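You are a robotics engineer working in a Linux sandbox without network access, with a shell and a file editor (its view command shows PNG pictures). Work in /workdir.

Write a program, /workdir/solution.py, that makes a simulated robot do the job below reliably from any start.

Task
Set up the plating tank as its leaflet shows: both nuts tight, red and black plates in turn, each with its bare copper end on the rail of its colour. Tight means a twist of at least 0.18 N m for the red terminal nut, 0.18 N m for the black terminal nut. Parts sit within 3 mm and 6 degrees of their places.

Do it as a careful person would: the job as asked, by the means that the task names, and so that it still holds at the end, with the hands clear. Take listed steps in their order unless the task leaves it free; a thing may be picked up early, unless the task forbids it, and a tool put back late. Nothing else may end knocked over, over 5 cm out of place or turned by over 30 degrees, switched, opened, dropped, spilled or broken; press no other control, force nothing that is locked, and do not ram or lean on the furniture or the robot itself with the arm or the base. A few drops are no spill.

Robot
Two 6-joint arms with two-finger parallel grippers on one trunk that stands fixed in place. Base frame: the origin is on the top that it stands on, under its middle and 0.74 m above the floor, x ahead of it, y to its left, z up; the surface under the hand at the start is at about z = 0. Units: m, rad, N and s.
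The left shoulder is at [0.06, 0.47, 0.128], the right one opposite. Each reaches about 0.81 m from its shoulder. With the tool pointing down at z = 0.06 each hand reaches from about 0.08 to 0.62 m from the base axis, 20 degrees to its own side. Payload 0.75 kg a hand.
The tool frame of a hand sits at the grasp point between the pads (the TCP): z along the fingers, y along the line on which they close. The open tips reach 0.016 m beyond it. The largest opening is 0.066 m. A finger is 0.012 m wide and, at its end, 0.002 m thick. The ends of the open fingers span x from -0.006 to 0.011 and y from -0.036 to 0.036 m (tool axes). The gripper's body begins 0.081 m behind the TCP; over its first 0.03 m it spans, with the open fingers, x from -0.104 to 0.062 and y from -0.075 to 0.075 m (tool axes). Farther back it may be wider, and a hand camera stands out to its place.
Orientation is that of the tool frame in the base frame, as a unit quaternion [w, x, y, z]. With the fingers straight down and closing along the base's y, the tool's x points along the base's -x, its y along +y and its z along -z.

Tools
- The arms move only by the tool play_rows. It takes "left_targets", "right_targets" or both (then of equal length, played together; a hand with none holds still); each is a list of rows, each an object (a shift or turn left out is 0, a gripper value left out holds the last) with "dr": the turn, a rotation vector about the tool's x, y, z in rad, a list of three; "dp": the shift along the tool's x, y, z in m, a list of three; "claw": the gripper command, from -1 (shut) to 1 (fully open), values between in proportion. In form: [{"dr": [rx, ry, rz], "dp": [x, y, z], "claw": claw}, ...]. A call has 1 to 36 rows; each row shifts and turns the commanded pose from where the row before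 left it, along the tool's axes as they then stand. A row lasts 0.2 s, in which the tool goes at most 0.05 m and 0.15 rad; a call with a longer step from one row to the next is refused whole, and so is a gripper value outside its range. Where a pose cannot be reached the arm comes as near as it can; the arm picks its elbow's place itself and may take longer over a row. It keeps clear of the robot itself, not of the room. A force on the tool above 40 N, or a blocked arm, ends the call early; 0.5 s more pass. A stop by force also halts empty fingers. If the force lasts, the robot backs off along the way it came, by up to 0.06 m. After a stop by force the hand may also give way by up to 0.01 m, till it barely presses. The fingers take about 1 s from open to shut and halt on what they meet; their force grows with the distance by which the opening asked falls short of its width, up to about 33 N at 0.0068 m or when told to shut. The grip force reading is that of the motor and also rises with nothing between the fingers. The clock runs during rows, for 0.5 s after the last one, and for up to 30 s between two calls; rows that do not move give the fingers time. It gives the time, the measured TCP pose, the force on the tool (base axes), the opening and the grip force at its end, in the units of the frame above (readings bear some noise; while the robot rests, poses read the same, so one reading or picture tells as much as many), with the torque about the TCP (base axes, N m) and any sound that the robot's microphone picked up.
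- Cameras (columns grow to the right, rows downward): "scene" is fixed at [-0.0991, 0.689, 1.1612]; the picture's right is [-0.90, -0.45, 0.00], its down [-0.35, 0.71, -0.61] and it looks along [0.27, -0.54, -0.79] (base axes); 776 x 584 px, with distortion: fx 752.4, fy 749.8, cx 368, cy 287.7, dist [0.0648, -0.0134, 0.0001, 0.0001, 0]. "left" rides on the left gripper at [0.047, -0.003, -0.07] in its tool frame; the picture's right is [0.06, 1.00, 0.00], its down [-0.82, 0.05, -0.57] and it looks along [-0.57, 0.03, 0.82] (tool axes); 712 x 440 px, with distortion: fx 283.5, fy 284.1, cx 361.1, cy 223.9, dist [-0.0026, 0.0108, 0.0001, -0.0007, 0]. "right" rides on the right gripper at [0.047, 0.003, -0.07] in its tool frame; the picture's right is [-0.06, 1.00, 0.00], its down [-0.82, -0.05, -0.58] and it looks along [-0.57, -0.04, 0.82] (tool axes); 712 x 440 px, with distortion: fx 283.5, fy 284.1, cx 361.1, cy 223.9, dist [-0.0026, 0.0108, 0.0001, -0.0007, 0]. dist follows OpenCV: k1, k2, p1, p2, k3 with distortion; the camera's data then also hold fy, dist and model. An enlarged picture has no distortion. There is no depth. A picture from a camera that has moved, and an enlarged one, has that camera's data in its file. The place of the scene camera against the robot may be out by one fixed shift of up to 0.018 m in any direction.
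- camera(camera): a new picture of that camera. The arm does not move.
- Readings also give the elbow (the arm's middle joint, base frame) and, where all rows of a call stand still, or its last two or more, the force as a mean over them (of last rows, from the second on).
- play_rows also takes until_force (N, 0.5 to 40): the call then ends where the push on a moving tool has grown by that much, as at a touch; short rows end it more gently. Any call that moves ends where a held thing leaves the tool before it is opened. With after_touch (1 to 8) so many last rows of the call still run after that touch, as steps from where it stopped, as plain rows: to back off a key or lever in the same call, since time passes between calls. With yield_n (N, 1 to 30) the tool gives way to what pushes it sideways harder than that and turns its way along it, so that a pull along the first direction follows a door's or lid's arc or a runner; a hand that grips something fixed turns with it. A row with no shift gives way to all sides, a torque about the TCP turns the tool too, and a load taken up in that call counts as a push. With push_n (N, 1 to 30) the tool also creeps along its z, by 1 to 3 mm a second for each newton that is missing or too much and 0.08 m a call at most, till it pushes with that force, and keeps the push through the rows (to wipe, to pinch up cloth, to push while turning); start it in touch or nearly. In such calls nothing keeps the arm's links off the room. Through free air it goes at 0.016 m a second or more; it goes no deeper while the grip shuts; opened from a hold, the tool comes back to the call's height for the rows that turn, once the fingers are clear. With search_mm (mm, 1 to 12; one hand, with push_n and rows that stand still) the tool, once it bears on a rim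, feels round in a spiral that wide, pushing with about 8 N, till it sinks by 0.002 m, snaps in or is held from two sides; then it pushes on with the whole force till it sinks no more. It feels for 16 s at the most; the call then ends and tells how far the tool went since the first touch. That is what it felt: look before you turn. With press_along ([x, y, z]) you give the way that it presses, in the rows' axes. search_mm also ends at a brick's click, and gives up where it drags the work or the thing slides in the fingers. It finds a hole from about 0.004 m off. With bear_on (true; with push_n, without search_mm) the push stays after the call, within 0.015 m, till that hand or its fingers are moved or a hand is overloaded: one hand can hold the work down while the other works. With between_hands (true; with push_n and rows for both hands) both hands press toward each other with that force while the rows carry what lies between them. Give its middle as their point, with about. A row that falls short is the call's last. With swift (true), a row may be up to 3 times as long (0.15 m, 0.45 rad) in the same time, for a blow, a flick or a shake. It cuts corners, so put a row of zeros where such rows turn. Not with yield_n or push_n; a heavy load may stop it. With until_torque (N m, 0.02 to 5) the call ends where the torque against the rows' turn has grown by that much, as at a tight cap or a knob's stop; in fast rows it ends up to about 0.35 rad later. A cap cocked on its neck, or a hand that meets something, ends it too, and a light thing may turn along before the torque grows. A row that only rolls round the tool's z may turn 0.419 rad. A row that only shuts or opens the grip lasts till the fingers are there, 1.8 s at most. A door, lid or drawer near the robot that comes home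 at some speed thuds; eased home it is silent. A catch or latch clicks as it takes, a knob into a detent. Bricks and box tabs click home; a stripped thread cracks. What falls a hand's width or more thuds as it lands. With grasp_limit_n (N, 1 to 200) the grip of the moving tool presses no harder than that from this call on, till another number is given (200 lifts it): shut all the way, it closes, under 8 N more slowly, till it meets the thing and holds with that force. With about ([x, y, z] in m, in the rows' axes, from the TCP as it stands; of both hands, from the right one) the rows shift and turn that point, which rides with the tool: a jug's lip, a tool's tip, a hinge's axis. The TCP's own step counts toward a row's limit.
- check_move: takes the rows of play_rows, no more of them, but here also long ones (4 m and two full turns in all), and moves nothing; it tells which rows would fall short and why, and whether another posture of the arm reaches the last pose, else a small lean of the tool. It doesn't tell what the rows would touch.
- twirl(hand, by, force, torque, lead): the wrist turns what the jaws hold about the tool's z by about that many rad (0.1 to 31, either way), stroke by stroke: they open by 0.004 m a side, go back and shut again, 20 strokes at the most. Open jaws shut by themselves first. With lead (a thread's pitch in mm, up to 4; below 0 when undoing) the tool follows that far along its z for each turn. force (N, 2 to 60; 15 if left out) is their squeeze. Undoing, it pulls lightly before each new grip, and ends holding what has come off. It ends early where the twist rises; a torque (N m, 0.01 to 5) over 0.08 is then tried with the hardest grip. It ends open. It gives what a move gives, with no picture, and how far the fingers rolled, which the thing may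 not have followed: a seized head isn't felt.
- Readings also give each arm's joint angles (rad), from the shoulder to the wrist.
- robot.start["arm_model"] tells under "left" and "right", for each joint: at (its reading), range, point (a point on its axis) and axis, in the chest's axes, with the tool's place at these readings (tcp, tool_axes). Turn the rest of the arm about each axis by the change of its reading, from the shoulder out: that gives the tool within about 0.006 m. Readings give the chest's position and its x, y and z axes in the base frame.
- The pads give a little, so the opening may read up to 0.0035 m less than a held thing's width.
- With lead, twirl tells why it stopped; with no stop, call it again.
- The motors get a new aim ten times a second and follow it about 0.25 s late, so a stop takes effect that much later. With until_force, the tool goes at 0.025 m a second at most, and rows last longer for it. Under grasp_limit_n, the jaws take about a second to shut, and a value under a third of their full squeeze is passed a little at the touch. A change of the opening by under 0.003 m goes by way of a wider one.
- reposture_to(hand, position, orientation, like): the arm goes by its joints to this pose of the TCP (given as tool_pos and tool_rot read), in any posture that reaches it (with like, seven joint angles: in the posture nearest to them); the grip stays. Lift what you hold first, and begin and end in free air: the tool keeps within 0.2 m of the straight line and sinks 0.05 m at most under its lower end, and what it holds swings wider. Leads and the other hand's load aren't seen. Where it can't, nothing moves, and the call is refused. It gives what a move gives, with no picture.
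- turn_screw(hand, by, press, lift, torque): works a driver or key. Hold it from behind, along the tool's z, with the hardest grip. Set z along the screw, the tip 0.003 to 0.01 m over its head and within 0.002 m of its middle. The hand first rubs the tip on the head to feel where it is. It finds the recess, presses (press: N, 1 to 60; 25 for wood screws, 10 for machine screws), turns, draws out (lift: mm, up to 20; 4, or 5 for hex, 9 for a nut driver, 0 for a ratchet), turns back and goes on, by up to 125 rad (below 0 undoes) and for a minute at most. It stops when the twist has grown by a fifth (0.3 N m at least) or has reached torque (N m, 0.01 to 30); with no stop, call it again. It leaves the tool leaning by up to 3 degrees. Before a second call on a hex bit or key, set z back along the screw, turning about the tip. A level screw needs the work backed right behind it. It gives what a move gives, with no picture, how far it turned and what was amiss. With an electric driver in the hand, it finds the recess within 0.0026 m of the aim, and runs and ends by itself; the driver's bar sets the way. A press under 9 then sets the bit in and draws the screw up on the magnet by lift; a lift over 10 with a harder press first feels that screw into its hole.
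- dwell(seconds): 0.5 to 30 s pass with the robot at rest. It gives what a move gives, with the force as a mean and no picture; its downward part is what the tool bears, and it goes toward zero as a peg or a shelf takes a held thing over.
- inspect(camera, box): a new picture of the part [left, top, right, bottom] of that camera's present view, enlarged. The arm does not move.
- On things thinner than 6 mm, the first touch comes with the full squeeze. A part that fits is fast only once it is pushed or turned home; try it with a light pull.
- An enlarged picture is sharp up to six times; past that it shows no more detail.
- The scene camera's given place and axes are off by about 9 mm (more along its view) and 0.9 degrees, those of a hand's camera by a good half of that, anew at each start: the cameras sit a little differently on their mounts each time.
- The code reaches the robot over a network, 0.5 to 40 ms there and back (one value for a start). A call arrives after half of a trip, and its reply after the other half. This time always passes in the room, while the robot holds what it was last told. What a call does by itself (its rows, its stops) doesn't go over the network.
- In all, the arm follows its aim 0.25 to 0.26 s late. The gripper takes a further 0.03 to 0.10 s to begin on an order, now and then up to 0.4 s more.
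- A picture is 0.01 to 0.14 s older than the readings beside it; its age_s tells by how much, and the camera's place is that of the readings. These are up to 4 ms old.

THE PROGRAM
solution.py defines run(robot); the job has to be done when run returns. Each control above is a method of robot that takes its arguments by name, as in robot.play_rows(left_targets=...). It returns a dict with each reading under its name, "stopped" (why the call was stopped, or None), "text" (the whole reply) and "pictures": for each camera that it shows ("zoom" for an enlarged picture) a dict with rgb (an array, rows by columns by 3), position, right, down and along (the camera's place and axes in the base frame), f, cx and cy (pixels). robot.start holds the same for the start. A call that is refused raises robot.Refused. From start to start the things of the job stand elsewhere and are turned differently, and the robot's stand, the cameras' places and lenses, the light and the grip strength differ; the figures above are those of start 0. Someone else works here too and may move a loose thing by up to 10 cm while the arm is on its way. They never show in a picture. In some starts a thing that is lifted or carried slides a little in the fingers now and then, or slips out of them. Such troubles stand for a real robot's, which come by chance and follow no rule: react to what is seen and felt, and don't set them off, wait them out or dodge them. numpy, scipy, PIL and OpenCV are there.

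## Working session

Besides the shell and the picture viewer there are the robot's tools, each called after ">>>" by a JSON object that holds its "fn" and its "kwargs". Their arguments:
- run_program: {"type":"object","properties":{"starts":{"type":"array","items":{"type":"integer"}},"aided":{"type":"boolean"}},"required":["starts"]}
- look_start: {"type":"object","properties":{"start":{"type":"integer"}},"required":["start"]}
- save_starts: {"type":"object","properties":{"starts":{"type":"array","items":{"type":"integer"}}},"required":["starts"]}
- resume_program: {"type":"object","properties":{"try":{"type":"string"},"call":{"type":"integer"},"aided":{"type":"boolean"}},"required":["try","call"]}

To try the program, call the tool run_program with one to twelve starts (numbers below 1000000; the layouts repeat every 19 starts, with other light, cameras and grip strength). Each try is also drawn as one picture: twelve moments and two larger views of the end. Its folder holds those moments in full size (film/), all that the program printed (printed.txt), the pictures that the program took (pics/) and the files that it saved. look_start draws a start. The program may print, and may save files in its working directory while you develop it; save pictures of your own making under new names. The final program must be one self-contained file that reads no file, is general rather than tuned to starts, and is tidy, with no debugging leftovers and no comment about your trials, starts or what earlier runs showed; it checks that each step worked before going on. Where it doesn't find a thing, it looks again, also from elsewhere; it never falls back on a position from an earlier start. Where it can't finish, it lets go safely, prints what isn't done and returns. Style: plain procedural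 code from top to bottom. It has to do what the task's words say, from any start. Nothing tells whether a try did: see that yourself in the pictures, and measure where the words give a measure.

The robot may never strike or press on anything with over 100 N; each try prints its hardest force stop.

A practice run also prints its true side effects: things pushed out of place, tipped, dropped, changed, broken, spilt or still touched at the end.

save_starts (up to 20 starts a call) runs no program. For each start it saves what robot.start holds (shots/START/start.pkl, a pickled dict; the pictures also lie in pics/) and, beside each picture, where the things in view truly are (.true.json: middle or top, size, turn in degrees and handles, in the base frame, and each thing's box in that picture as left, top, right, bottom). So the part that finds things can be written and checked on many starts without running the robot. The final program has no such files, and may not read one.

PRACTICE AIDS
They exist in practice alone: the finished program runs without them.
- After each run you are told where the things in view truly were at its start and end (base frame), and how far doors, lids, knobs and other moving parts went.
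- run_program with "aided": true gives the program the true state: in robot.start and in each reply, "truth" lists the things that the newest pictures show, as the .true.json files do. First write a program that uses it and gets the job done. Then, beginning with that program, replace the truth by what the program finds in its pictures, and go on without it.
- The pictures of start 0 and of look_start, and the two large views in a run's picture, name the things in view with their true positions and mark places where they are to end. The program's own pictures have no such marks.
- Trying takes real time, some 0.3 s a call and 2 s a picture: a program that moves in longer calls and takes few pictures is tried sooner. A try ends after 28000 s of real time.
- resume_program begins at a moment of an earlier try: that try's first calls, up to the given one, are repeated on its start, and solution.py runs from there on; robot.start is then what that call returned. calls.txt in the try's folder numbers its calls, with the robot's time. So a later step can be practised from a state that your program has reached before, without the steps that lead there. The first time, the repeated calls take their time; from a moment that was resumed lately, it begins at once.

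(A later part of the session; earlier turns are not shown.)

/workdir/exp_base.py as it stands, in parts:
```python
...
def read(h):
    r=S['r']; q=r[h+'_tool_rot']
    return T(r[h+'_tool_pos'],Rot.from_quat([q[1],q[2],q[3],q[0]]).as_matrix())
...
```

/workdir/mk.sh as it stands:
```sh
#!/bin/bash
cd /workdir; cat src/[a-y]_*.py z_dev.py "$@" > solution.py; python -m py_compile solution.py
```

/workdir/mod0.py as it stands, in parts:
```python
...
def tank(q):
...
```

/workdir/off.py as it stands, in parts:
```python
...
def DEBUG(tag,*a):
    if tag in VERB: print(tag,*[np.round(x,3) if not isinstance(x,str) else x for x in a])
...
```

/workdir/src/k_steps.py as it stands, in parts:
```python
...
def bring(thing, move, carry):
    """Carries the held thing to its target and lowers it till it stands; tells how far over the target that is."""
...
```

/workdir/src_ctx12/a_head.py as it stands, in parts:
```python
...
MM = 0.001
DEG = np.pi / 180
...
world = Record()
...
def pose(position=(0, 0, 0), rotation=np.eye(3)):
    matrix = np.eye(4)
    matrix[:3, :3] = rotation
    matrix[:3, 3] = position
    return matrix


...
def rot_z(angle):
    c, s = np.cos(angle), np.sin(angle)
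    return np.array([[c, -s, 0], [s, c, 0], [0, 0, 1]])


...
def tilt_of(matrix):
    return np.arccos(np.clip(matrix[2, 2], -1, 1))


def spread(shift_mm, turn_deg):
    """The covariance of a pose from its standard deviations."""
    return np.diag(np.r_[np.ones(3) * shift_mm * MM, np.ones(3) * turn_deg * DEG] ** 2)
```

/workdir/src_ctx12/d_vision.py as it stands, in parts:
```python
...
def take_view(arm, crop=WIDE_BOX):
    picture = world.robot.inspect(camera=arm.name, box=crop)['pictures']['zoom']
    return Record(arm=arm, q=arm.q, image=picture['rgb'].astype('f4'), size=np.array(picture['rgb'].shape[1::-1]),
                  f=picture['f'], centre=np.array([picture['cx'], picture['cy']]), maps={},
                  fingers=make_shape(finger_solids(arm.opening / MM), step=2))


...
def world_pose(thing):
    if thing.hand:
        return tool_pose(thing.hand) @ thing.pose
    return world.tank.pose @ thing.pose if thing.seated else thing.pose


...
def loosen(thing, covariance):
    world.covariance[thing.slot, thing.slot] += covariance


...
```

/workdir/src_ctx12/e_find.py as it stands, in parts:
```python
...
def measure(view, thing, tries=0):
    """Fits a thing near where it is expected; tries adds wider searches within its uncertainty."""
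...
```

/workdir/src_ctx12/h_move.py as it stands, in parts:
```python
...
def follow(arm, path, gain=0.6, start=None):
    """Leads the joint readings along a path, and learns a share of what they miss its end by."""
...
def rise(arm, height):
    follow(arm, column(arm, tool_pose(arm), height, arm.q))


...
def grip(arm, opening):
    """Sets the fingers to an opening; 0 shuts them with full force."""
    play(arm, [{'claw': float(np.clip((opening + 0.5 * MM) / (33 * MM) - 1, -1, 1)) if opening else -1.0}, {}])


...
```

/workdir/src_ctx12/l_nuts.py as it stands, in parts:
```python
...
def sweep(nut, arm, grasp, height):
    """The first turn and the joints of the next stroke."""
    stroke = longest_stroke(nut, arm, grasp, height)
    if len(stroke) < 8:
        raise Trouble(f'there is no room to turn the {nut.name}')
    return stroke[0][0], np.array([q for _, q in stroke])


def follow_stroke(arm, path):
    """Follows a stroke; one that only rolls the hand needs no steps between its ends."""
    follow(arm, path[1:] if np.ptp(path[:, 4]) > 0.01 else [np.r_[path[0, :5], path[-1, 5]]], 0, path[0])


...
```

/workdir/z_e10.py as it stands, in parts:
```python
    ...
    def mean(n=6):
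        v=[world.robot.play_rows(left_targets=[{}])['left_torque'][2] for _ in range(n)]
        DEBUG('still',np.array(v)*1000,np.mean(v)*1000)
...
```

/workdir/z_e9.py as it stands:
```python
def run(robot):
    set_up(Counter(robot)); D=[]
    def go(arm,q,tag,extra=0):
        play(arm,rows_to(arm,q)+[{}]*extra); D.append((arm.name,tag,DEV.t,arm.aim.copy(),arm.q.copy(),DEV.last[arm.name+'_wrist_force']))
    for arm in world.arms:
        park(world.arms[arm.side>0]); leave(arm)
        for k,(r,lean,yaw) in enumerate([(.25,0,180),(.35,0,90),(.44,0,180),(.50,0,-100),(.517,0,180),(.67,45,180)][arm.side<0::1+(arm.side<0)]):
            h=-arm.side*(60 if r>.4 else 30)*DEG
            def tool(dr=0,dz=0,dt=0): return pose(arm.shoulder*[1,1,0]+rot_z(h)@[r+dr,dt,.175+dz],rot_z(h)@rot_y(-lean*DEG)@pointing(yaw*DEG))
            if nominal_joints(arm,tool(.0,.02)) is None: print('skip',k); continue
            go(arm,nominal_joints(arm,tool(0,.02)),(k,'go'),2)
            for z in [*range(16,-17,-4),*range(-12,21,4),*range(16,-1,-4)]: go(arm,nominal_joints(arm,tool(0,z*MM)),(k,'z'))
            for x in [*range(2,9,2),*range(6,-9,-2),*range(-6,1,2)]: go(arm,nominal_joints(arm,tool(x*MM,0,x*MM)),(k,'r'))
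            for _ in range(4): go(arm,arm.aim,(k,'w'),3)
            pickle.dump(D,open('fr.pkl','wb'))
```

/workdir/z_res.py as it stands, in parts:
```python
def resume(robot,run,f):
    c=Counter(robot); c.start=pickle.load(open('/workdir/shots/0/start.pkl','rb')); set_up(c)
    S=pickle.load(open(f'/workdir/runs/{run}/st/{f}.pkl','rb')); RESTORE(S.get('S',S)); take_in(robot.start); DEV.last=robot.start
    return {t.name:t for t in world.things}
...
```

View /workdir/v/a.png

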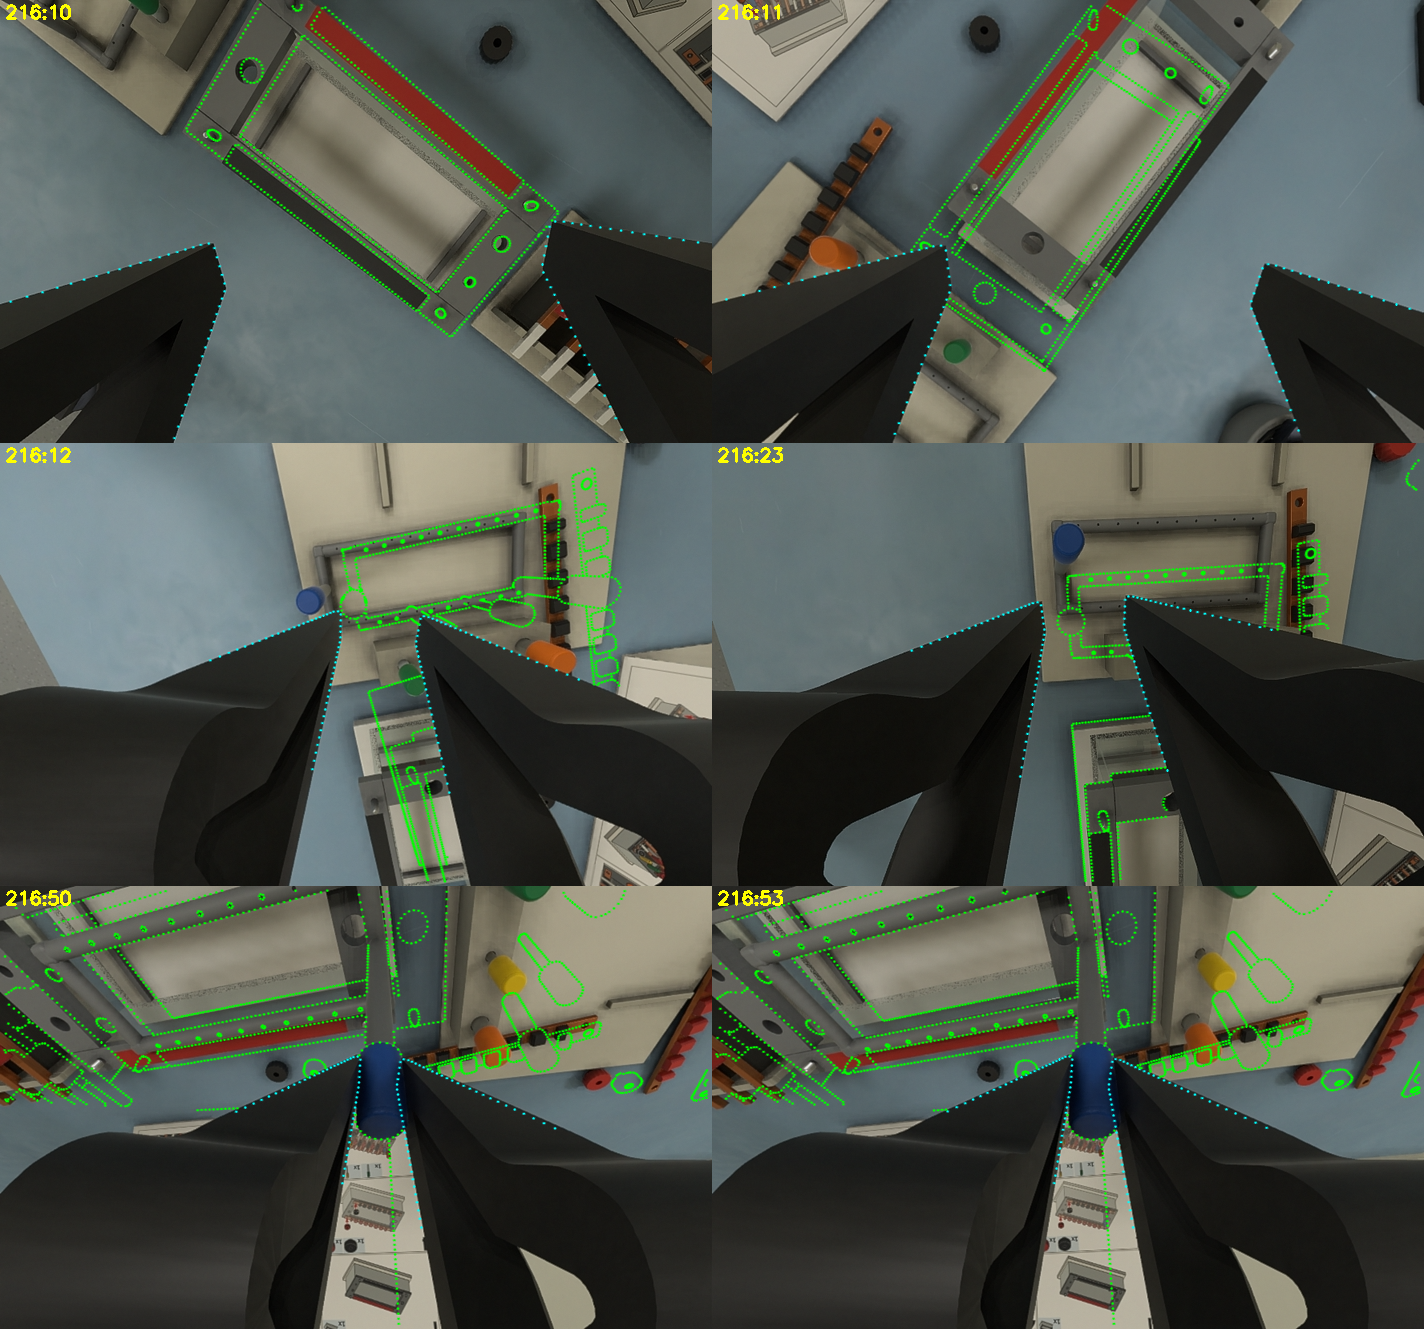

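```bash
cd /workdir && grep -E "^(=====|plan|left |placed|TROUBLE|gripped|found black nut|view)" runs/038_start215/debug.txt | sed -E 's/ +/ /g; s/\[ /[/g' | cut -c1-150 | awk '/^view/{v=$2; next} {print "v" v, $0}' | grep -E "black nut"; export OMP_NUM_THREADS=1 OPENBLAS_NUM_THREADS=1; awk '/^view 7[0-7] /{p=1} /^view 78 /{p=0} p' runs/038_start215/debug.txt | grep -E "^(view|sight|TROUBLE|left|slid)" | sed -E 's/ +/ /g; s/\[ /[/g' | cut -c1-130
```

```text
v11 found black nut 0.75 1.0 0.08
v59 ===== black nut call 408 t 635.8 cpu 39.54
v59 plan black nut left -64 180 11.01 [525. 510. 0.]
v62 gripped black nut 24.1 25.6 [-0.3 -0.5 1.2 1.4 -0.8 -4.7] 29.9
v66 left black nut -0.73 [2.2 -1.6 0. -7.3 -18.4 -1.5]
v67 ===== black nut call 450 t 701.5 cpu 48.33
v67 plan black nut left 0 195 0.22 direct
v70 gripped black nut 24.3 25.6 [0.1 -0.5 0.3 -2.8 -1.6 4.9] 30.8
v74 left black nut 0.23 [-1. -0.2 0.3 -3.3 8.8 0.2]
v74 ===== black nut on stud call 484 t 747.9 cpu 51.74
v75 gripped black nut 0.1 25.6 [0.4 -0.6 0.4 1.1 1.2 -1.7] 22.6
v75 TROUBLE the fingers did not close on the black nut
v75 ===== black nut call 499 t 770.3 cpu 53.75
v75 plan black nut right 0 105 0.27 direct
v77 TROUBLE the black nut is not where it was
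v87 found black nut 0.35 0.79 0.05
v87 ===== black nut call 540 t 911.5 cpu 64.16
v87 plan black nut right 128 0 19.96 [525. -405. 12.8]
v89 TROUBLE the black nut is not where it was
v99 found black nut 0.35 0.76 0.05
v99 ===== black nut call 590 t 1050.0 cpu 79.35
v99 plan black nut right -48 180 9.85 [480. -555. 0.]
v130 found black nut 0.34 0.76 0.05
v130 ===== black nut call 695 t 1372.0 cpu 101.44
v130 plan black nut right -48 180 19.5 [435. -465. 0.]
view 70 left call 457 [526.7 511.4 37.4]
sight black nut 0 0.77 0.06 0.08 1.24 [0.3 0.3 0.1 1. 2. -2.2] [1. 1. 1. 20. 20. 68.]
sight black nut 1 0.84 0.07 0.09 0.17 [0.5 0.5 -0.2 1.7 3.9 -0.8] [2. 2. 1. 26. 27. 97.]
sight black nut 2 0.88 0.07 0.09 0.04 [0.6 0.5 -0.1 5.7 0.1 -17.5] [5. 5. 2. 56. 56. 221.]
view 71 left call 467 [526.2 511. 175.2]
sight black nut 0 0.9 0.06 0.08 0.1 [-0. 0.1 -0.1 -1.5 2.8 -0. ] [2. 1. 2. 14. 36. 11.]
slid [-0.2 0.1 -0.2 0.7 4.7 -0. ]
view 72 left call 470 [157.7 8.6 175. ]
sight black nut 0 1.0 0.06 0.08 0.03 [-0. 0. 0.1 -0.1 -1. -0. ] [1. 0. 1. 12. 24. 11.]
slid [-0.1 0.1 -0.2 1. 3.8 -0. ]
sight tank 0 0.81 0.71 0.73 2.6 [0.4 -0. 1.1 0.3 -1.8 6.9] [2. 2. 2. 5. 4. 7.]
view 73 left call 472 [159.1 10.4 158.2]
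sight black nut 0 0.85 0.05 0.07 0.04 [0.1 0.1 -0.1 0.1 -1.7 -0. ] [1. 0. 1. 11. 21. 11.]
slid [-0.2 0.1 -0.1 1.3 2.2 -0. ]
sight tank 0 0.82 0.61 0.63 1.45 [0.2 0.4 0. -1.5 0.5 2.4] [1. 1. 1. 3. 3. 4.]
view 74 left call 478 [159.2 8.4 139.2]
sight black nut 0 0.85 0.05 0.07 0.02 [0. 0. -0. 0.1 -1.3 -0. ] [1. 0. 1. 11. 19. 12.]
slid [-0.2 0.1 -0.1 1.6 1. -0. ]
sight tank 0 0.9 0.72 0.72 4.94 [0.9 0.1 -0.2 0.6 0.4 -1.2] [0. 0. 0. 3. 3. 3.]
left black nut 0.23 [-1. -0.2 0.3 -3.3 8.8 0.2]
view 75 left call 495 [158.2 6.9 130.6]
sight tank 0 0.85 0.57 0.58 3.57 [-0.2 0.3 0.2 -3.8 0.1 1.4] [0. 0. 0. 3. 3. 3.]
sight black nut 0 0.04 0.0 0.0 0.01 [-0. 0. -0. -0.1 -0.2 0. ] [1. 0. 1. 10. 10. 10.]
TROUBLE the fingers did not close on the black nut
view 76 right call 505 [159.3 9.4 204.2]
sight black nut 0 0.3 0.03 0.03 0.05 [-0.1 -0.1 0.2 0.3 0.3 0.3] [1. 1. 1. 10. 10. 14.]
sight black nut 1 0.3 0.03 0.03 0.03 [-0.1 -0.2 0.2 0.6 0.6 0.7] [2. 2. 1. 20. 20. 71.]
sight black nut 2 0.48 0.03 0.03 8.78 [9.9 11.6 -0. -7.8 12.9 7.4] [5. 5. 2. 54. 53. 211.]
view 77 right call 508 [172.4 9.5 173. ]
sight black nut 0 0.16 0.01 0.01 0.07 [-0.2 -0. 0.2 -0.8 -0.9 -1.3] [1. 1. 2. 50. 48. 200.]
sight black nut 1 0.41 0.03 0.03 0.52 [-0.7 1.3 -0.2 -4.3 0.8 -1.9] [2. 2. 2. 53. 51. 211.]
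sight black nut 2 0.43 0.03 0.04 0.38 [0.8 2.8 -0.2 -8.4 -8.3 14.4] [5. 5. 2. 73. 71. 290.]
TROUBLE the black nut is not where it was
```

View /workdir/runs/038_start215/film.png

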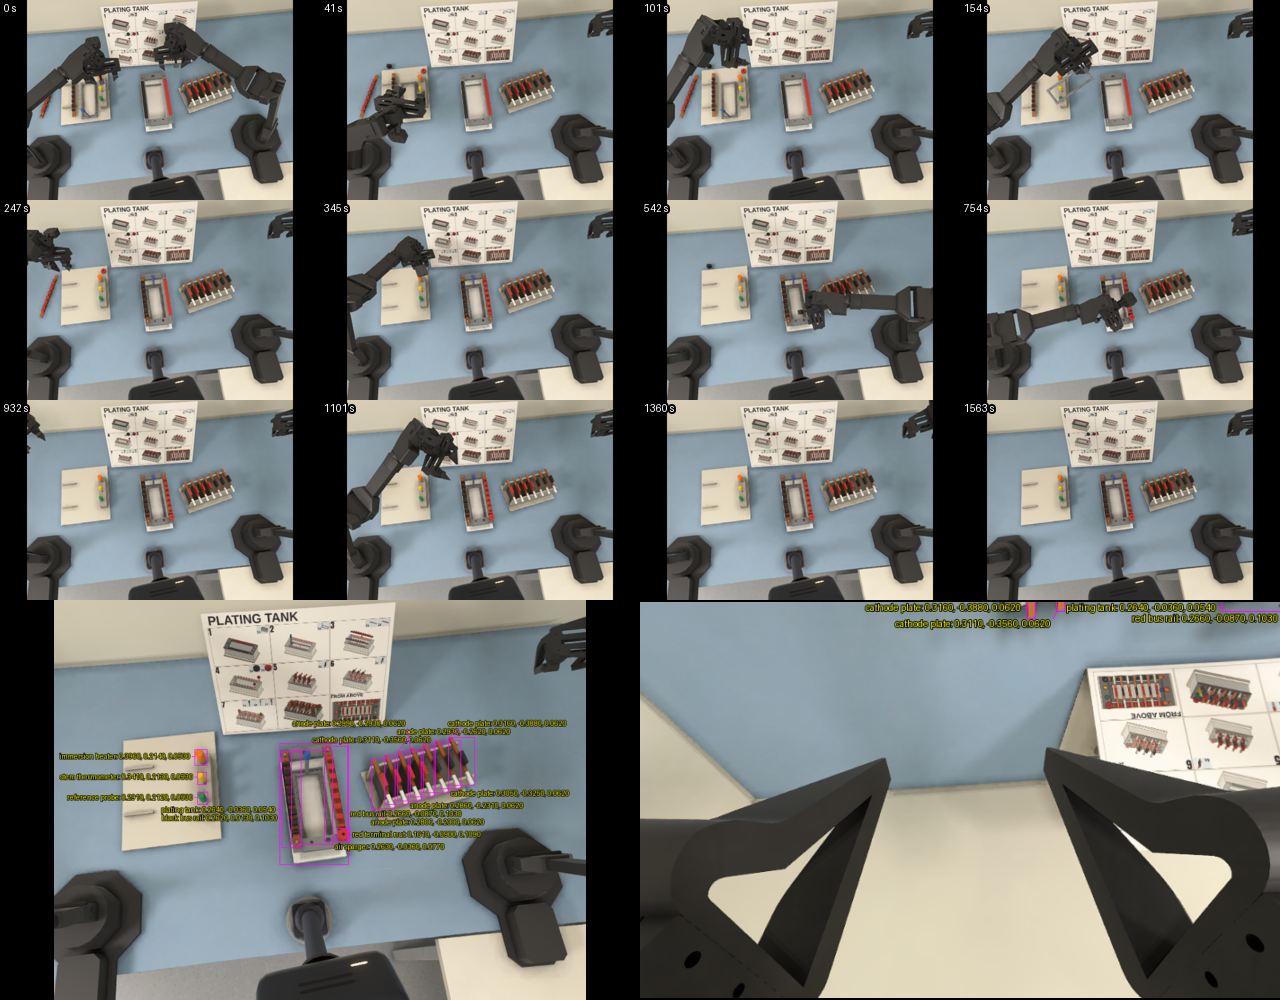

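```bash
cd /workdir && export OMP_NUM_THREADS=1 OPENBLAS_NUM_THREADS=1; python sv.py s215 72 73 74 75; awk '/^view 74 /{p=1} /^view 76 /{p=0} p' runs/038_start215/debug.txt | grep -E "^(lower|turn|stroke|left|line_up)" | sed -E 's/ +/ /g; s/\[ /[/g' | cut -c1-130; echo RED; awk '/===== red nut call/{p=1} /^stroke red nut/{if(p){print; exit}} p' runs/038_start215/debug.txt | grep -E "^(lower|turn|stroke|left|line_up)" | tail -18| sed -E 's/ +/ /g; s/\[ /[/g' | cut -c1-130
```

```text
line_up black nut 8.0 0.79
lower 7.67 [-0. -0.1 -1.7]
lower 3.83 [0.2 -0.9 1.3]
lower 0.0 [0.1 -1. 3.8]
lower 0 [0.2 -1. 3.7]
lower 0 [0.2 -1. 3.7]
left black nut 0.23 [-1. -0.2 0.3 -3.3 8.8 0.2]
turn 10 100.0 0.0 1.98 24.3 [104. -47.2 38.2]
turn 20 110.0 10.0 2.85 24.3 [104.8 -49.6 38.1]
turn 30 120.0 15.0 2.36 24.3 [104.2 -47.6 38.2]
turn 40 90.0 -20.0 0.46 24.3 [103.9 -47.9 38.1]
turn 50 120.0 15.0 0.76 24.3 [104.5 -48.2 38.3]
turn 60 100.0 -10.0 0.59 24.3 [104. -48.1 38.4]
turn 61 140.0 35.0 0.15 24.3 [103.9 -48. 38.3]
stroke black nut 4.26 -0.68 [104. -50. 10.3] []
RED
lower 0.0 [-0.9 -0.2 2. ]
lower 0 [-0.9 -0.2 1.9]
lower 0 [-0.9 -0.2 2. ]
left red nut -1.48 [0.8 0.7 -1.5 1. -4.2 -0.4]
turn 10 90.0 0.0 0.56 24.8 [105.6 50.6 38.4]
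turn 20 130.0 40.0 0.48 24.8 [105.3 50.3 38.5]
turn 30 150.0 40.0 0.76 24.8 [104.6 50.1 38.4]
turn 40 130.0 0.0 1.3 24.8 [103.5 50.5 38.3]
turn 50 140.0 10.0 1.0 24.8 [102.7 51.1 38.1]
turn 60 190.0 60.0 1.1 24.8 [102.4 52. 38. ]
turn 70 240.0 105.0 0.71 24.8 [102.6 52.6 38.1]
turn 71 170.0 35.0 0.8 24.8 [102.7 52.7 38.1]
turn 72 140.0 5.0 0.94 24.8 [102.8 52.8 38. ]
turn 73 220.0 85.0 0.99 24.8 [102.9 52.8 38. ]
turn 74 150.0 15.0 1.08 24.8 [102.9 52.9 38. ]
turn 75 170.0 35.0 1.13 24.8 [103. 52.9 38. ]
turn 76 160.0 25.0 1.19 24.8 [103.1 52.9 38. ]
stroke red nut 5.31 -0.57 [103.9 50.3 10.4] []
```

View /workdir/v/a.png

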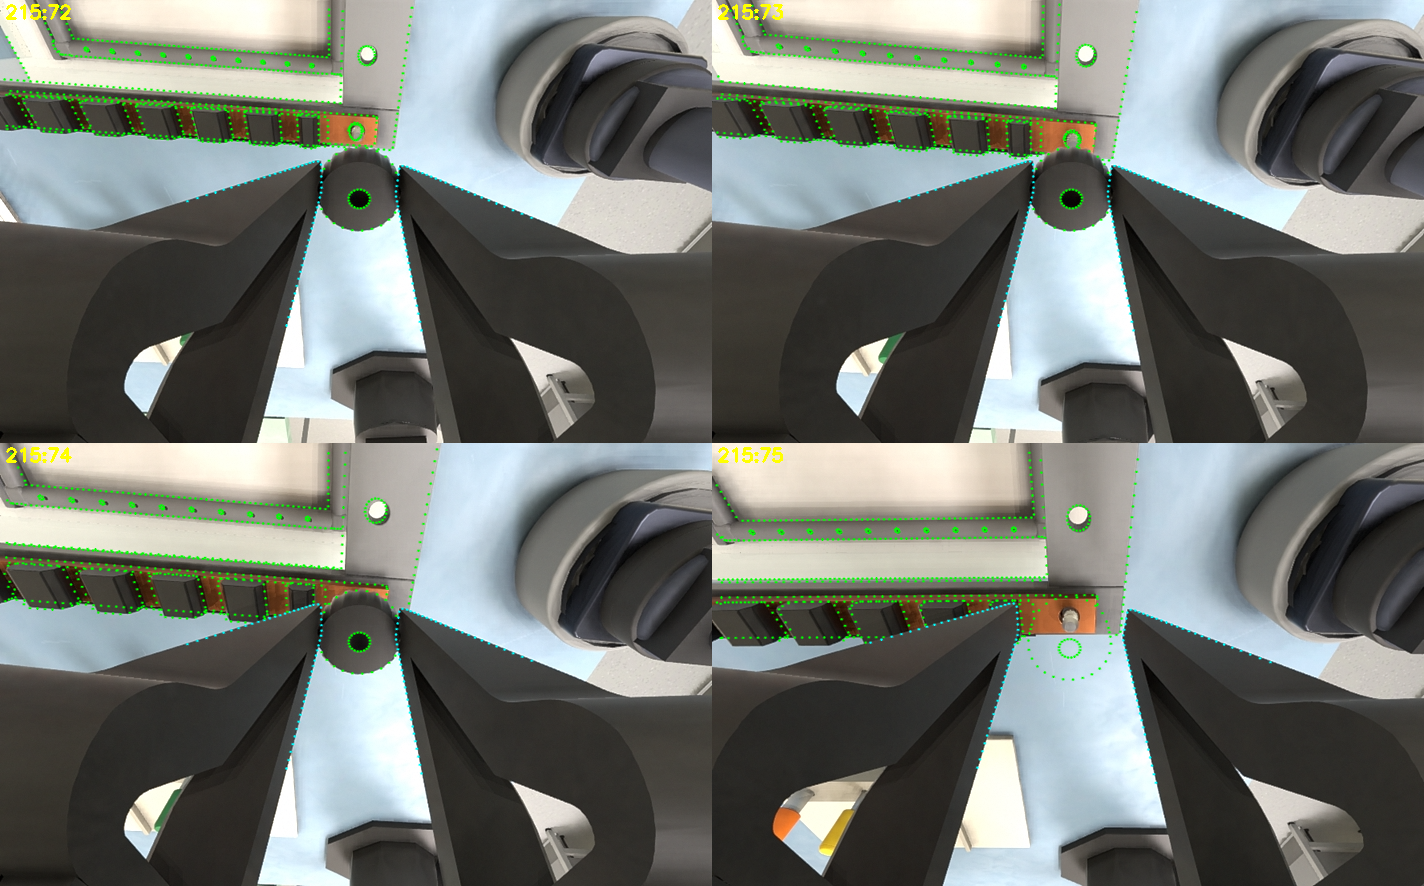

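```bash
cd /workdir && cat > t52.py <<'EOF'
import glob,re,numpy as np
num=lambda s:[float(x) for x in re.findall(r'-?\d+\.?\d*(?:e-?\d+)?',s)]
rows=[]
for f in sorted(glob.glob('runs/0[23]*/debug.txt')):
    if int(f[5:8])<27: continue
    L=open(f).read().split('\n')
    for i,l in enumerate(L):
        if 'on stud' in l and L[i-1].startswith('left'):
            left=num(L[i-1]); T=[]
            for m in L[i+1:]:
                if m.startswith('turn'): T.append(num(m))
                if m.startswith(('stroke','TROUBLE')): break
            st=m
            if not T: continue
            T=np.array(T); y=50 if 'red' in l else -50
            rows.append((left[0],f[5:-10],l.split()[1],np.round(left[1:3],1),np.round(T[:,5:7].mean(0)-[104,y],1),round(T[-1,7]-T[0,7],1),T[:,3].max(),st[:28]))
print(len(rows)); a=np.array([r[0] for r in rows]); print(np.percentile(a,[0,5,25,50,75,90,95,100]))
for r in sorted(rows,key=lambda r:-r[0])[:22]: print(*r)
print(np.percentile([np.hypot(*r[4]) for r in rows],[50,75,90,95,100]),np.percentile([r[5] for r in rows],[5,50,75,90,95,100]))
EOF
python t52.py; df -h /workdir | tail -1; ls runs | awk -F_ '{print $1}' | uniq -c | tail -14 | tr '\n' ' '
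```

```text
90
[-2.82   -1.879  -0.8725 -0.45    0.2175  0.685   1.174   2.34  ]
2.34 027_start157 red [0.4 0.3] [1.5 1. ] -0.5 1.69 stroke red nut 2.79 0.0 [103
2.19 027_start154 black [-0.2  0.7] [ 0.7 -3.9] -0.3 2.81 stroke black nut 2.51 -0.09 
1.23 032_start198 black [ 0.4 -0.2] [0.4 0.5] 0.0 0.24 stroke black nut 1.33 0.0 [1
1.23 038_start217 black [-0.1  0.4] [0.1 0. ] 0.1 0.88 stroke black nut 1.61 0.0 [1
1.21 027_start158 black [0. 0.] [-0.2 -0.4] 0.2 0.69 stroke black nut 5.65 0.0 [1
1.13 032_start192 red [-0.3 -0.2] [-0.7  1.1] -0.2 0.47 stroke red nut 1.61 0.0 [104
1.11 032_start201 red [-0.2  0.1] [-1.   0.2] 0.0 0.71 stroke red nut 0.63 0.0 [103
1.06 038_start220 black [-0.  -0.4] [ 0.1 -0.3] 0.0 1.42 stroke black nut 5.59 0.0 [1
0.91 038_start220 red [-0.3  0. ] [-1.9  0.7] 0.0 0.28 stroke red nut 0.7 0.0 [103.
0.66 029_start179 black [-0.1  0. ] [ 0.  -0.6] -0.2 0.76 stroke black nut 1.47 0.0 [1
0.62 027_start155 red [ 0.1 -0.5] [-1.   1.5] -0.7 0.54 stroke red nut 2.51 0.0 [103
0.53 029_start175 black [0.2 0.2] [0.8 1.1] -0.7 1.48 stroke black nut 5.65 0.0 [1
0.52 029_start187 red [0.4 0.5] [-0.2  0.2] -0.6 0.46 stroke red nut 5.59 -0.45 [1
0.46 032_start201 black [ 0.1 -0.3] [ 0.1 -0.5] -0.3 1.2 stroke black nut 5.59 -0.1 [
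0.42 029_start173 red [-0.5  0.4] [-0.5  0.5] -0.3 1.39 stroke red nut 1.54 0.0 [104
0.38 027_start155 black [-0.2 -0.1] [-2.6 -1.2] 0.0 1.29 stroke black nut 1.82 0.0 [1
0.36 027_start154 red [ 0.3 -0. ] [-1.6  2.7] -0.1 1.17 stroke red nut 1.61 0.0 [104
0.32 032_start195 red [0.6 0.1] [-0.  -0.3] -0.2 0.37 stroke red nut 2.86 0.0 [104
0.3 032_start192 black [-0.6  0. ] [ 0.  -1.5] -0.3 1.97 stroke black nut 2.16 -0.36 
0.27 027_start169 red [-0.3 -0. ] [0.2 0.1] -0.3 0.8 stroke red nut 5.65 -0.74 [1
0.27 038_start221 black [-0.  0.] [0.3 0.2] 0.4 0.68 stroke black nut 5.59 0.0 [1
0.25 032_start197 red [ 0.3 -0.1] [-0.2 -0.4] -0.3 0.33 stroke red nut 5.59 -0.47 [1
[0.64031242 1.28304425 1.9932373  2.30818742 4.1677332 ] [-0.9 -0.4 -0.2  0.   0.1  0.8]
/dev/vda        252G   12G   70G  15% /
      1 025       1 026      12 027       4 028      12 029       1 030       1 031      12 032       5 033      12 034       1 035       4 036       4 037      12 038 
```

```bash
cd /workdir && cat z_res.py; head -3 z_e1[0-7].py z_e9.py | cut -c1-200; sed -n '476,497p' runs/038_start215/calls.txt | cut -c1-160; ls runs/038_start215/st | grep c; cat ed.py
```

```text
def resume(robot,run,f):
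    c=Counter(robot); c.start=pickle.load(open('/workdir/shots/0/start.pkl','rb')); set_up(c)
    S=pickle.load(open(f'/workdir/runs/{run}/st/{f}.pkl','rb')); RESTORE(S.get('S',S)); take_in(robot.start); DEV.last=robot.start
    return {t.name:t for t in world.things}
def rd(arm,tag):
    r=DEV.last; n=arm.name
    DEBUG(tag,'t',r['t'],'q5',arm.q[5],'lag',(arm.q[5]-arm.aim[5])*1000,'tool',(inv(world.tank.pose)@tool_pose(arm))[:3,3]*1000,'F',np.array(r[n+'_wrist_force']),'Tz',r[n+'_torque'][2]*1000,'w',arm.opening*1000,'gf',r[n+'_finger_force'],str(r.get('stopped')),*[l for l in r['text'].split('\n') if 'sound' in l or 'hear' in l])
==> z_e10.py <==
def run(robot):
    by=resume(robot,'018_start5','v18')
    arm=world.arms[0]; nut=by['red nut']

==> z_e11.py <==
def rest_of_job(by):
    for g in [['sparger'],['red rail','black rail'],['red nut','black nut'],[f'red plate {k}' for k in (1,2,3,4)],[f'black plate {k}' for k in (1,2,3)],['heater','probe','thermometer']]:
        ts=[by[n] for n in g if not by[n].done]

==> z_e12.py <==
def run(robot):
    set_up(Counter(robot)); survey()
    L,R=world.arms

==> z_e13.py <==
def run(robot):
    T=resume(robot,'024_start138','v111'); nut=T['black nut']; arm=world.arms[0]; grasp=arm.grasp
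    def look(tag):

==> z_e14.py <==
def run(robot):
    T=resume(robot,'029_start173','v114'); arm=world.arms[1]; nut=T['black nut']
    tool=tool_pose(arm); rd(arm,'start')

==> z_e15.py <==
def run(robot):
    T=resume(robot,'029_start189','v16'); do_step([T['sparger']]); print(T['sparger'].done)

==> z_e16.py <==
# practice only: lay the sparger on its side once, to try the recovery
STEPS = ['sparger']
DROPPED=set(); _put=put

==> z_e17.py <==
STEPS = ['sparger', 'rail']

==> z_e9.py <==
def run(robot):
    set_up(Counter(robot)); D=[]
    def go(arm,q,tag,extra=0):
476 742.7 s play_rows
477 743.5 s play_rows
478 743.5 s inspect
479 744.3 s play_rows
480 745.0 s play_rows
481 745.7 s play_rows
482 746.5 s play_rows
483 747.2 s play_rows
484 747.9 s play_rows
485 750.1 s play_rows
486 751.3 s play_rows
487 752.4 s play_rows
488 753.5 s play_rows
489 754.6 s play_rows
490 755.8 s play_rows
491 756.7 s play_rows
492 757.8 s play_rows
493 758.6 s play_rows
494 765.5 s play_rows
495 765.5 s inspect
496 766.5 s play_rows
497 767.3 s play_rows
c134.pkl
c181.pkl
c224.pkl
c261.pkl
c35.pkl
c408.pkl
c450.pkl
c484.pkl
c499.pkl
c540.pkl
c590.pkl
c695.pkl
c97.pkl
def sub(f,a,b,n=1):
    f=f if '.' in f else __import__('glob').glob(f'/workdir/src/{f}_*.py')[0]
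    s=open(f).read(); assert a in s,(f,a); open(f,'w').write(s.replace(a,b) if n==0 else s.replace(a,b,n))
def redef(f,name,text):
    """replace a top-level def"""
    import re
    f=f if '.' in f else __import__('glob').glob(f'/workdir/src/{f}_*.py')[0]
    s=open(f).read(); m=re.search(r'^def %s\(.*?(?=^\S|\Z)'%name,s,re.S|re.M)
    m=re.compile(r'^def %s\([^\n]*\n(?:(?:[ \t][^\n]*)?\n)*'%name,re.M).search(s); assert m,name
    open(f,'w').write(s[:m.start()]+(text.strip('\n')+'\n\n\n' if text.strip() else '')+s[m.end():])
```

```bash
cd /workdir && cat > z_e19.py <<'EOF'
def truth_off(name):
    tr=DEV.last.get('truth'); 
    if not tr: return np.zeros(3)
    items=tr if isinstance(tr,list) else tr.get('things',tr)
    if not hasattr(DEV,'shown'): DEV.shown=1; DEBUG('truth',str(tr)[:900])
    try:
        g=lambda n:[t for t in items if n in t['name']][0]
        t,n=g('tank'),g(name)
        yaw=np.arctan2(world.tank.pose[1,0],world.tank.pose[0,0])
        return rot_z(-yaw)@(np.array(n['middle'])-t['middle'])*1000
    except Exception as e: return np.zeros(3)
def run(robot):
    T=resume(robot,'038_start215','v74'); nut=T['black nut']; arm=world.arms[0]; grasp=arm.grasp
    S=pickle.load(open('/workdir/runs/038_start215/st/c484.pkl','rb')); arm.aim=S['arms'][0]['aim']; arm.bias=S['arms'][0]['bias']
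    def look(tag):
        v=take_view(arm); cov=world.covariance.copy(); loosen(world.tank,spread(2,.3)); ft=measure(v,world.tank,tries=0); loosen(nut,spread(.3,.5)); fn=measure(v,nut); world.covariance=cov
        rel=inv(ft.placed@nut.place)@fn.placed; rd_=inv(world.tank.pose@nut.place)@world_pose(nut)
        DEBUG('LOOK',tag,'read',rd_[:3,3]*1000,'seen',rel[:3,3]*1000,'tilt',tilt_of(rel)/DEG,'q',ft.quality,fn.quality,'true',truth_off('black terminal'),'F',np.array(DEV.last.get('left_wrist_force',[0])))
    look('as was')
    move=Record(arm=arm,grasp=grasp,turn=sweep(nut,arm,grasp,0)[0],spot=None,drop=0)
    for dx,dy in [(0,0),(1,0),(-1,0),(0,1),(0,-1),(2,0),(-2,0),(0,2),(0,-2),(3,0),(0,3)]:
        rise(arm,0.009); move.nudge=world.tank.pose[:3,:3]@[dx*MM,dy*MM,0]
        left=bring(nut,move,False); look(f'{dx},{dy}')
EOF
./mk.sh z_res.py z_e19.py
```

```text
(no output)
```

>>> {"fn": "resume_program", "kwargs": {"try": "038_start215", "call": 484, "aided": true}}

```text
start 215: the program crashed; ended at 788 s after 64 calls; force stops 0; side effects: pt nut black is still touched; picture: runs/039_start215/film.png
truly, at the start (base frame, m): plating tank middle [0.263, -0.034, 0.054], turned -179.0 degrees; air sparger middle [0.318, 0.284, 0.069], turned 1.0 degrees; red bus rail middle [0.366, 0.477, 0.007], turned 163.0 degrees; black bus rail middle [0.353, 0.355, 0.023], turned 1.0 degrees; anode plate middle [0.272, -0.19, 0.062], turned -76.0 degrees; cathode plate middle [0.303, -0.314, 0.062], turned -76.0 degrees; anode plate middle [0.28, -0.221, 0.062], turned -76.0 degrees; cathode plate middle [0.311, -0.345, 0.062], turned -76.0 degrees; anode plate middle [0.288, -0.252, 0.062], turned -76.0 degrees; cathode plate middle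 [0.319, -0.376, 0.062], turned -76.0 degrees; anode plate middle [0.295, -0.283, 0.062], turned -76.0 degrees; immersion heater middle [0.396, 0.214, 0.053], turned -89.0 degrees; stem thermometer middle [0.341, 0.213, 0.053], turned -89.0 degrees; reference probe middle [0.291, 0.212, 0.053], turned -89.0 degrees; red terminal nut middle [0.464, 0.208, 0.017], turned 0.0 degrees; black terminal nut middle [0.512, 0.382, 0.013], turned -89.0 degrees
truly, at the end (base frame, m): plating tank middle [0.264, -0.035, 0.054], turned -179.0 degrees; air sparger middle [0.264, -0.034, 0.077], turned -179.0 degrees; red bus rail middle [0.266, -0.085, 0.103], turned -179.0 degrees; black bus rail middle [0.264, 0.015, 0.103], turned -179.0 degrees; anode plate middle [0.272, -0.19, 0.062], turned -76.0 degrees; cathode plate middle [0.303, -0.314, 0.062], turned -76.0 degrees; anode plate middle [0.28, -0.221, 0.062], turned -76.0 degrees; cathode plate middle [0.311, -0.345, 0.062], turned -76.0 degrees; anode plate middle [0.288, -0.252, 0.062], turned -76.0 degrees; cathode plate middle [0.319, -0.376, 0.062], turned -76.0 degrees; anode plate middle [0.295, -0.283, 0.062], turned -76.0 degrees; immersion heater middle [0.396, 0.214, 0.053], turned -89.0 degrees; stem thermometer middle [0.341, 0.213, 0.053], turned -89.0 degrees; reference probe middle [0.291, 0.212, 0.053], turned -89.0 degrees; red terminal nut middle [0.161, -0.087, 0.109], turned -18.0 degrees; black terminal nut middle [0.16, 0.013, 0.127], turned 104.0 degrees
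Traceback (most recent call last):
  File "solution.py", line 1976, in run
    left=bring(nut,move,False); look(f'{dx},{dy}')
  File "solution.py", line 1613, in bring
    line_up(thing, move, height)
    ~~~~~~~^^^^^^^^^^^^^^^^^^^^^
  File "solution.py", line 1595, in line_up
    check_aim(move)
    ~~~~~~~~~^^^^^^
  File "solution.py", line 1586, in check_aim
    sight_held(view, move.arm)
    ~~~~~~~~~~^^^^^^^^^^^^^^^^
  File "solution.py", line 1529, in sight_held
    raise Trouble(f'the {thing.name} has slid in the fingers')
<run_path>.Trouble: the black nut has slid in the fingers
```

```bash
cd /workdir && grep -E "^(LOOK|truth|slid|lower|line_up)" runs/039_start215/debug.txt | sed -E 's/ +/ /g; s/\[ /[/g' | cut -c1-330 | grep -v "^lower [1-9]"
```

```text
truth [{'name': 'plating tank', 'centre': [0.264, -0.036, 0.054], 'size': [0.26, 0.124, 0.108], 'yaw': -178.0, 'tilt': 0, 'foot_top_z': [0.0, 0.108]}, {'name': 'air sparger', 'centre': [0.263, -0.035, 0.077], 'size': [0.188, 0.074, 0.122], 'yaw': -178.0, 'tilt': 0, 'foot_top_z': [0.016, 0.138]}, {'name': 'red bus rail', 'centre'
LOOK as was read [0.4 1.2 0.3] seen [0.2 0.8 0.1] tilt 0.85 q 0.86 0.8 true [0. 0. 0.] F [0]
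slid [-1.1 0.1 0.7 8.5 -70.3 -0. ]
line_up black nut 8.0 2.5
slid [-1.3 0.1 1. 14.2 -87.1 0.1]
line_up black nut 8.0 1.13
slid [-1.3 0.1 1. 16. -92.7 0.2]
line_up black nut 8.0 0.72
lower 0.0 [-0.4 1.2 1.4]
lower 0 [-0.4 1.2 1.4]
lower 0 [-0.4 1.1 1.4]
LOOK 0,0 read [0.4 -1.2 -2.1] seen [0.3 -2. -2.4] tilt 0.34 q 0.59 0.84 true [0. 0. 0.] F [0]
slid [-1.4 0.1 1.1 17.4 -95.8 0.2]
line_up black nut 8.0 4.86
slid [-1.5 0.1 1.2 18.6 -98.8 0.2]
line_up black nut 8.0 0.66
lower 0.0 [0.7 -0.6 2.3]
lower 0 [0.6 -0.5 2.2]
lower 0 [0.7 -0.5 2.3]
LOOK 1,0 read [-0. -0. -1.2] seen [0.1 -0.2 -0.8] tilt 0.31 q 0.8 0.79 true [0. 0. 0.] F [0]
slid [-1.7 0.1 1. 19.3 -103.4 0.2]
line_up black nut 8.0 0.8
lower 0.0 [-1.2 0.2 2.3]
lower 0 [-1.1 0.2 2.3]
lower 0 [-1. 0.2 2.3]
LOOK -1,0 read [0.1 -0.1 -1.2] seen [0.1 -0.3 -1. ] tilt 0.34 q 0.76 0.79 true [0. 0. 0.] F [0]
slid [-2.9 0.2 2.4 17.9 -124.6 -0.1]
line_up black nut 8.0 1.15
slid [-3. 0.2 2.6 15.4 -132.2 -0.4]
line_up black nut 8.0 0.61
lower 0.0 [-0.3 -0.1 0.7]
LOOK 0,1 read [0.4 1.3 -2.8] seen [0.6 1.2 -2.8] tilt 0.31 q 0.7 0.92 true [0. 0. 0.] F [0]
slid [-3.5 0.2 2.1 15.2 -136. -0.5]
line_up black nut 8.0 1.25
slid [-3.6 0.2 1.8 14.6 -147.5 -0.9]
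```

```bash
cd /workdir && cat > z_e19.py <<'EOF'
def truth_off(name):
    try:
        g=lambda n:[t for t in DEV.last['truth'] if n in t['name']][0]
        t,n=g('tank'),g(name)
        return ' '.join(map(str,[t['centre'],t['yaw'],n['centre'],n['yaw'],n['tilt']]))
    except Exception as e: return '-'
def look(nut,arm,tag):
    F=np.array(DEV.last.get(arm.name+'_wrist_force',[0])); snd=[l for l in DEV.last['text'].split('\n') if 'sound' in l or 'hear' in l]
    v=take_view(arm); cov=world.covariance.copy(); loosen(world.tank,spread(2,.3)); ft=measure(v,world.tank,tries=0); loosen(nut,spread(.5,2)); fn=measure(v,nut); world.covariance=cov
    rel=inv(ft.placed@nut.place)@fn.placed; rd_=inv(world.tank.pose@nut.place)@world_pose(nut)
    DEBUG('LOOK',tag,'read',rd_[:3,3]*1000,'seen',rel[:3,3]*1000,'tilt',tilt_of(rel)/DEG,'q',ft.quality,fn.quality,'true',truth_off(nut.name.split()[0]+' terminal'),'F',F,*snd)
def run(robot):
    T=resume(robot,'038_start215','v74'); nut=T['black nut']; arm=world.arms[0]; grasp=arm.grasp
    S=pickle.load(open('/workdir/runs/038_start215/st/c484.pkl','rb')); arm.aim=S['arms'][0]['aim']; arm.bias=S['arms'][0]['bias']
    turn,path=sweep(nut,arm,grasp,0); path=path+arm.q-path[0]
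    look(nut,arm,'as was')
    for at in range(0,len(path)-1,10):
        follow_stroke(arm,path[at:at+11]); look(nut,arm,f'turn {at+10}')
    grip(arm,0.027); look(nut,arm,'ajar')
    grip(arm,grasp.opening); look(nut,arm,'open')
    follow(arm,[path[-1]]); look(nut,arm,'eased')
    follow_stroke(arm,path[::-1]); look(nut,arm,'back')
EOF
./mk.sh z_res.py z_e19.py
```

```text
(no output)
```

>>> {"fn": "resume_program", "kwargs": {"try": "038_start215", "call": 484, "aided": true}}

```text
start 215: the program ran to its end; ended at 772 s after 26 calls; force stops 0; side effects: none; picture: runs/040_start215/film.png
truly, at the start (base frame, m): plating tank middle [0.263, -0.034, 0.054], turned -179.0 degrees; air sparger middle [0.318, 0.284, 0.069], turned 1.0 degrees; red bus rail middle [0.366, 0.477, 0.007], turned 163.0 degrees; black bus rail middle [0.353, 0.355, 0.023], turned 1.0 degrees; anode plate middle [0.272, -0.19, 0.062], turned -76.0 degrees; cathode plate middle [0.303, -0.314, 0.062], turned -76.0 degrees; anode plate middle [0.28, -0.221, 0.062], turned -76.0 degrees; cathode plate middle [0.311, -0.345, 0.062], turned -76.0 degrees; anode plate middle [0.288, -0.252, 0.062], turned -76.0 degrees; cathode plate middle [0.319, -0.376, 0.062], turned -76.0 degrees; anode plate middle [0.295, -0.283, 0.062], turned -76.0 degrees; immersion heater middle [0.396, 0.214, 0.053], turned -89.0 degrees; stem thermometer middle [0.341, 0.213, 0.053], turned -89.0 degrees; reference probe middle [0.291, 0.212, 0.053], turned -89.0 degrees; red terminal nut middle [0.464, 0.208, 0.017], turned 0.0 degrees; black terminal nut middle [0.512, 0.382, 0.013], turned -89.0 degrees
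truly, at the end (base frame, m): plating tank middle [0.263, -0.036, 0.054], turned -178.0 degrees; air sparger middle [0.263, -0.036, 0.077], turned -178.0 degrees; red bus rail middle [0.266, -0.087, 0.103], turned -178.0 degrees; black bus rail middle [0.262, 0.013, 0.103], turned -178.0 degrees; anode plate middle [0.272, -0.19, 0.062], turned -76.0 degrees; cathode plate middle [0.303, -0.314, 0.062], turned -76.0 degrees; anode plate middle [0.28, -0.221, 0.062], turned -76.0 degrees; cathode plate middle [0.311, -0.345, 0.062], turned -76.0 degrees; anode plate middle [0.288, -0.252, 0.062], turned -76.0 degrees; cathode plate middle [0.319, -0.376, 0.062], turned -76.0 degrees; anode plate middle [0.295, -0.283, 0.062], turned -76.0 degrees; immersion heater middle [0.396, 0.214, 0.053], turned -89.0 degrees; stem thermometer middle [0.341, 0.213, 0.053], turned -89.0 degrees; reference probe middle [0.291, 0.212, 0.053], turned -89.0 degrees; red terminal nut middle [0.161, -0.09, 0.109], turned -17.0 degrees; black terminal nut middle [0.158, 0.01, 0.115], turned 149.0 degrees
```

```bash
cd /workdir; grep -E "^(LOOK|slid|line_up)" runs/040_start215/debug.txt | sed -E 's/ +/ /g; s/\[ /[/g' | cut -c1-230
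```

```text
LOOK as was read [0.4 1.2 0.3] seen [0.2 0.8 0.1] tilt 1.01 q 0.85 0.8 true [0.264, -0.036, 0.054] -178.0 [0.158, 0.009, 0.117] 110.0 1 F [-2.4 6.6 -2.5]
LOOK turn 10 read [1.1 0.5 0.2] seen [-0.1 0.6 1. ] tilt 0.25 q 0.86 0.67 true [0.264, -0.036, 0.054] -178.0 [0.158, 0.01, 0.117] 70.0 5 F [-1.6 0. 1.2]
LOOK turn 20 read [1.4 -0.3 -0.8] seen [0.1 -0.2 -0.4] tilt 0.82 q 0.9 0.81 true [0.264, -0.036, 0.054] -178.0 [0.158, 0.01, 0.115] 30.0 0 F [-1.3 1.7 0. ]
LOOK turn 30 read [1.3 -0.5 -0.9] seen [0.1 -0.4 -0.9] tilt 0.35 q 0.93 0.69 true [0.263, -0.036, 0.054] -178.0 [0.158, 0.01, 0.115] -11.0 0 F [-0.5 1.3 0.1]
LOOK turn 40 read [1.1 -0.6 -1. ] seen [0.1 -0.1 -0.4] tilt 0.75 q 0.94 0.74 true [0.263, -0.036, 0.054] -178.0 [0.158, 0.01, 0.115] -50.0 0 F [-0.2 0.6 0.3]
LOOK turn 50 read [0.7 -0. -1.1] seen [0.6 -0.4 -0.8] tilt 0.42 q 0.85 0.74 true [0.263, -0.036, 0.054] -178.0 [0.158, 0.01, 0.115] -91.0 0 F [-2.4 8.4 -5.3]
LOOK turn 60 read [0.6 0.2 -1.2] seen [0.6 -0.6 -1.3] tilt 0.33 q 0.79 0.75 true [0.263, -0.036, 0.054] -178.0 [0.158, 0.01, 0.115] -131.0 0 F [-1.1 2.4 -1.8]
LOOK turn 70 read [0.6 0.4 -1.3] seen [0.2 -0.2 -1.1] tilt 0.39 q 0.79 0.8 true [0.263, -0.036, 0.054] -178.0 [0.158, 0.01, 0.115] -170.0 0 F [-0.6 0.6 -1.7]
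LOOK turn 80 read [0.8 0.4 -1.2] seen [-0. 0. -0.1] tilt 0.71 q 0.67 0.85 true [0.263, -0.036, 0.054] -178.0 [0.158, 0.01, 0.115] 149.0 0 F [0.5 -6.3 1.8]
LOOK ajar read [0.7 1.3 -1.2] seen [-0. 0.4 -0.2] tilt 1.58 q 0.64 0.84 true [0.263, -0.036, 0.054] -178.0 [0.158, 0.01, 0.115] 149.0 0 F [0.2 -3.7 0.7]
LOOK open read [0.8 0.7 -1.1] seen [-0.2 0.3 0.4] tilt 1.0 q 0.64 0.85 true [0.263, -0.036, 0.054] -178.0 [0.158, 0.01, 0.115] 149.0 0 F [0.7 0.3 -1.7]
LOOK eased read [0.3 2.3 0.7] seen [-0.6 1.4 1.4] tilt 2.65 q 0.6 0.72 true [0.263, -0.036, 0.054] -178.0 [0.158, 0.01, 0.115] 149.0 0 F [-0.6 4.4 -1.7]
LOOK back read [0.2 1.8 -2. ] seen [-0. -0.2 -1.1] tilt 2.89 q 0.89 0.89 true [0.263, -0.036, 0.054] -178.0 [0.158, 0.01, 0.115] 149.0 0 F [2.4 -8.7 1.5]
```

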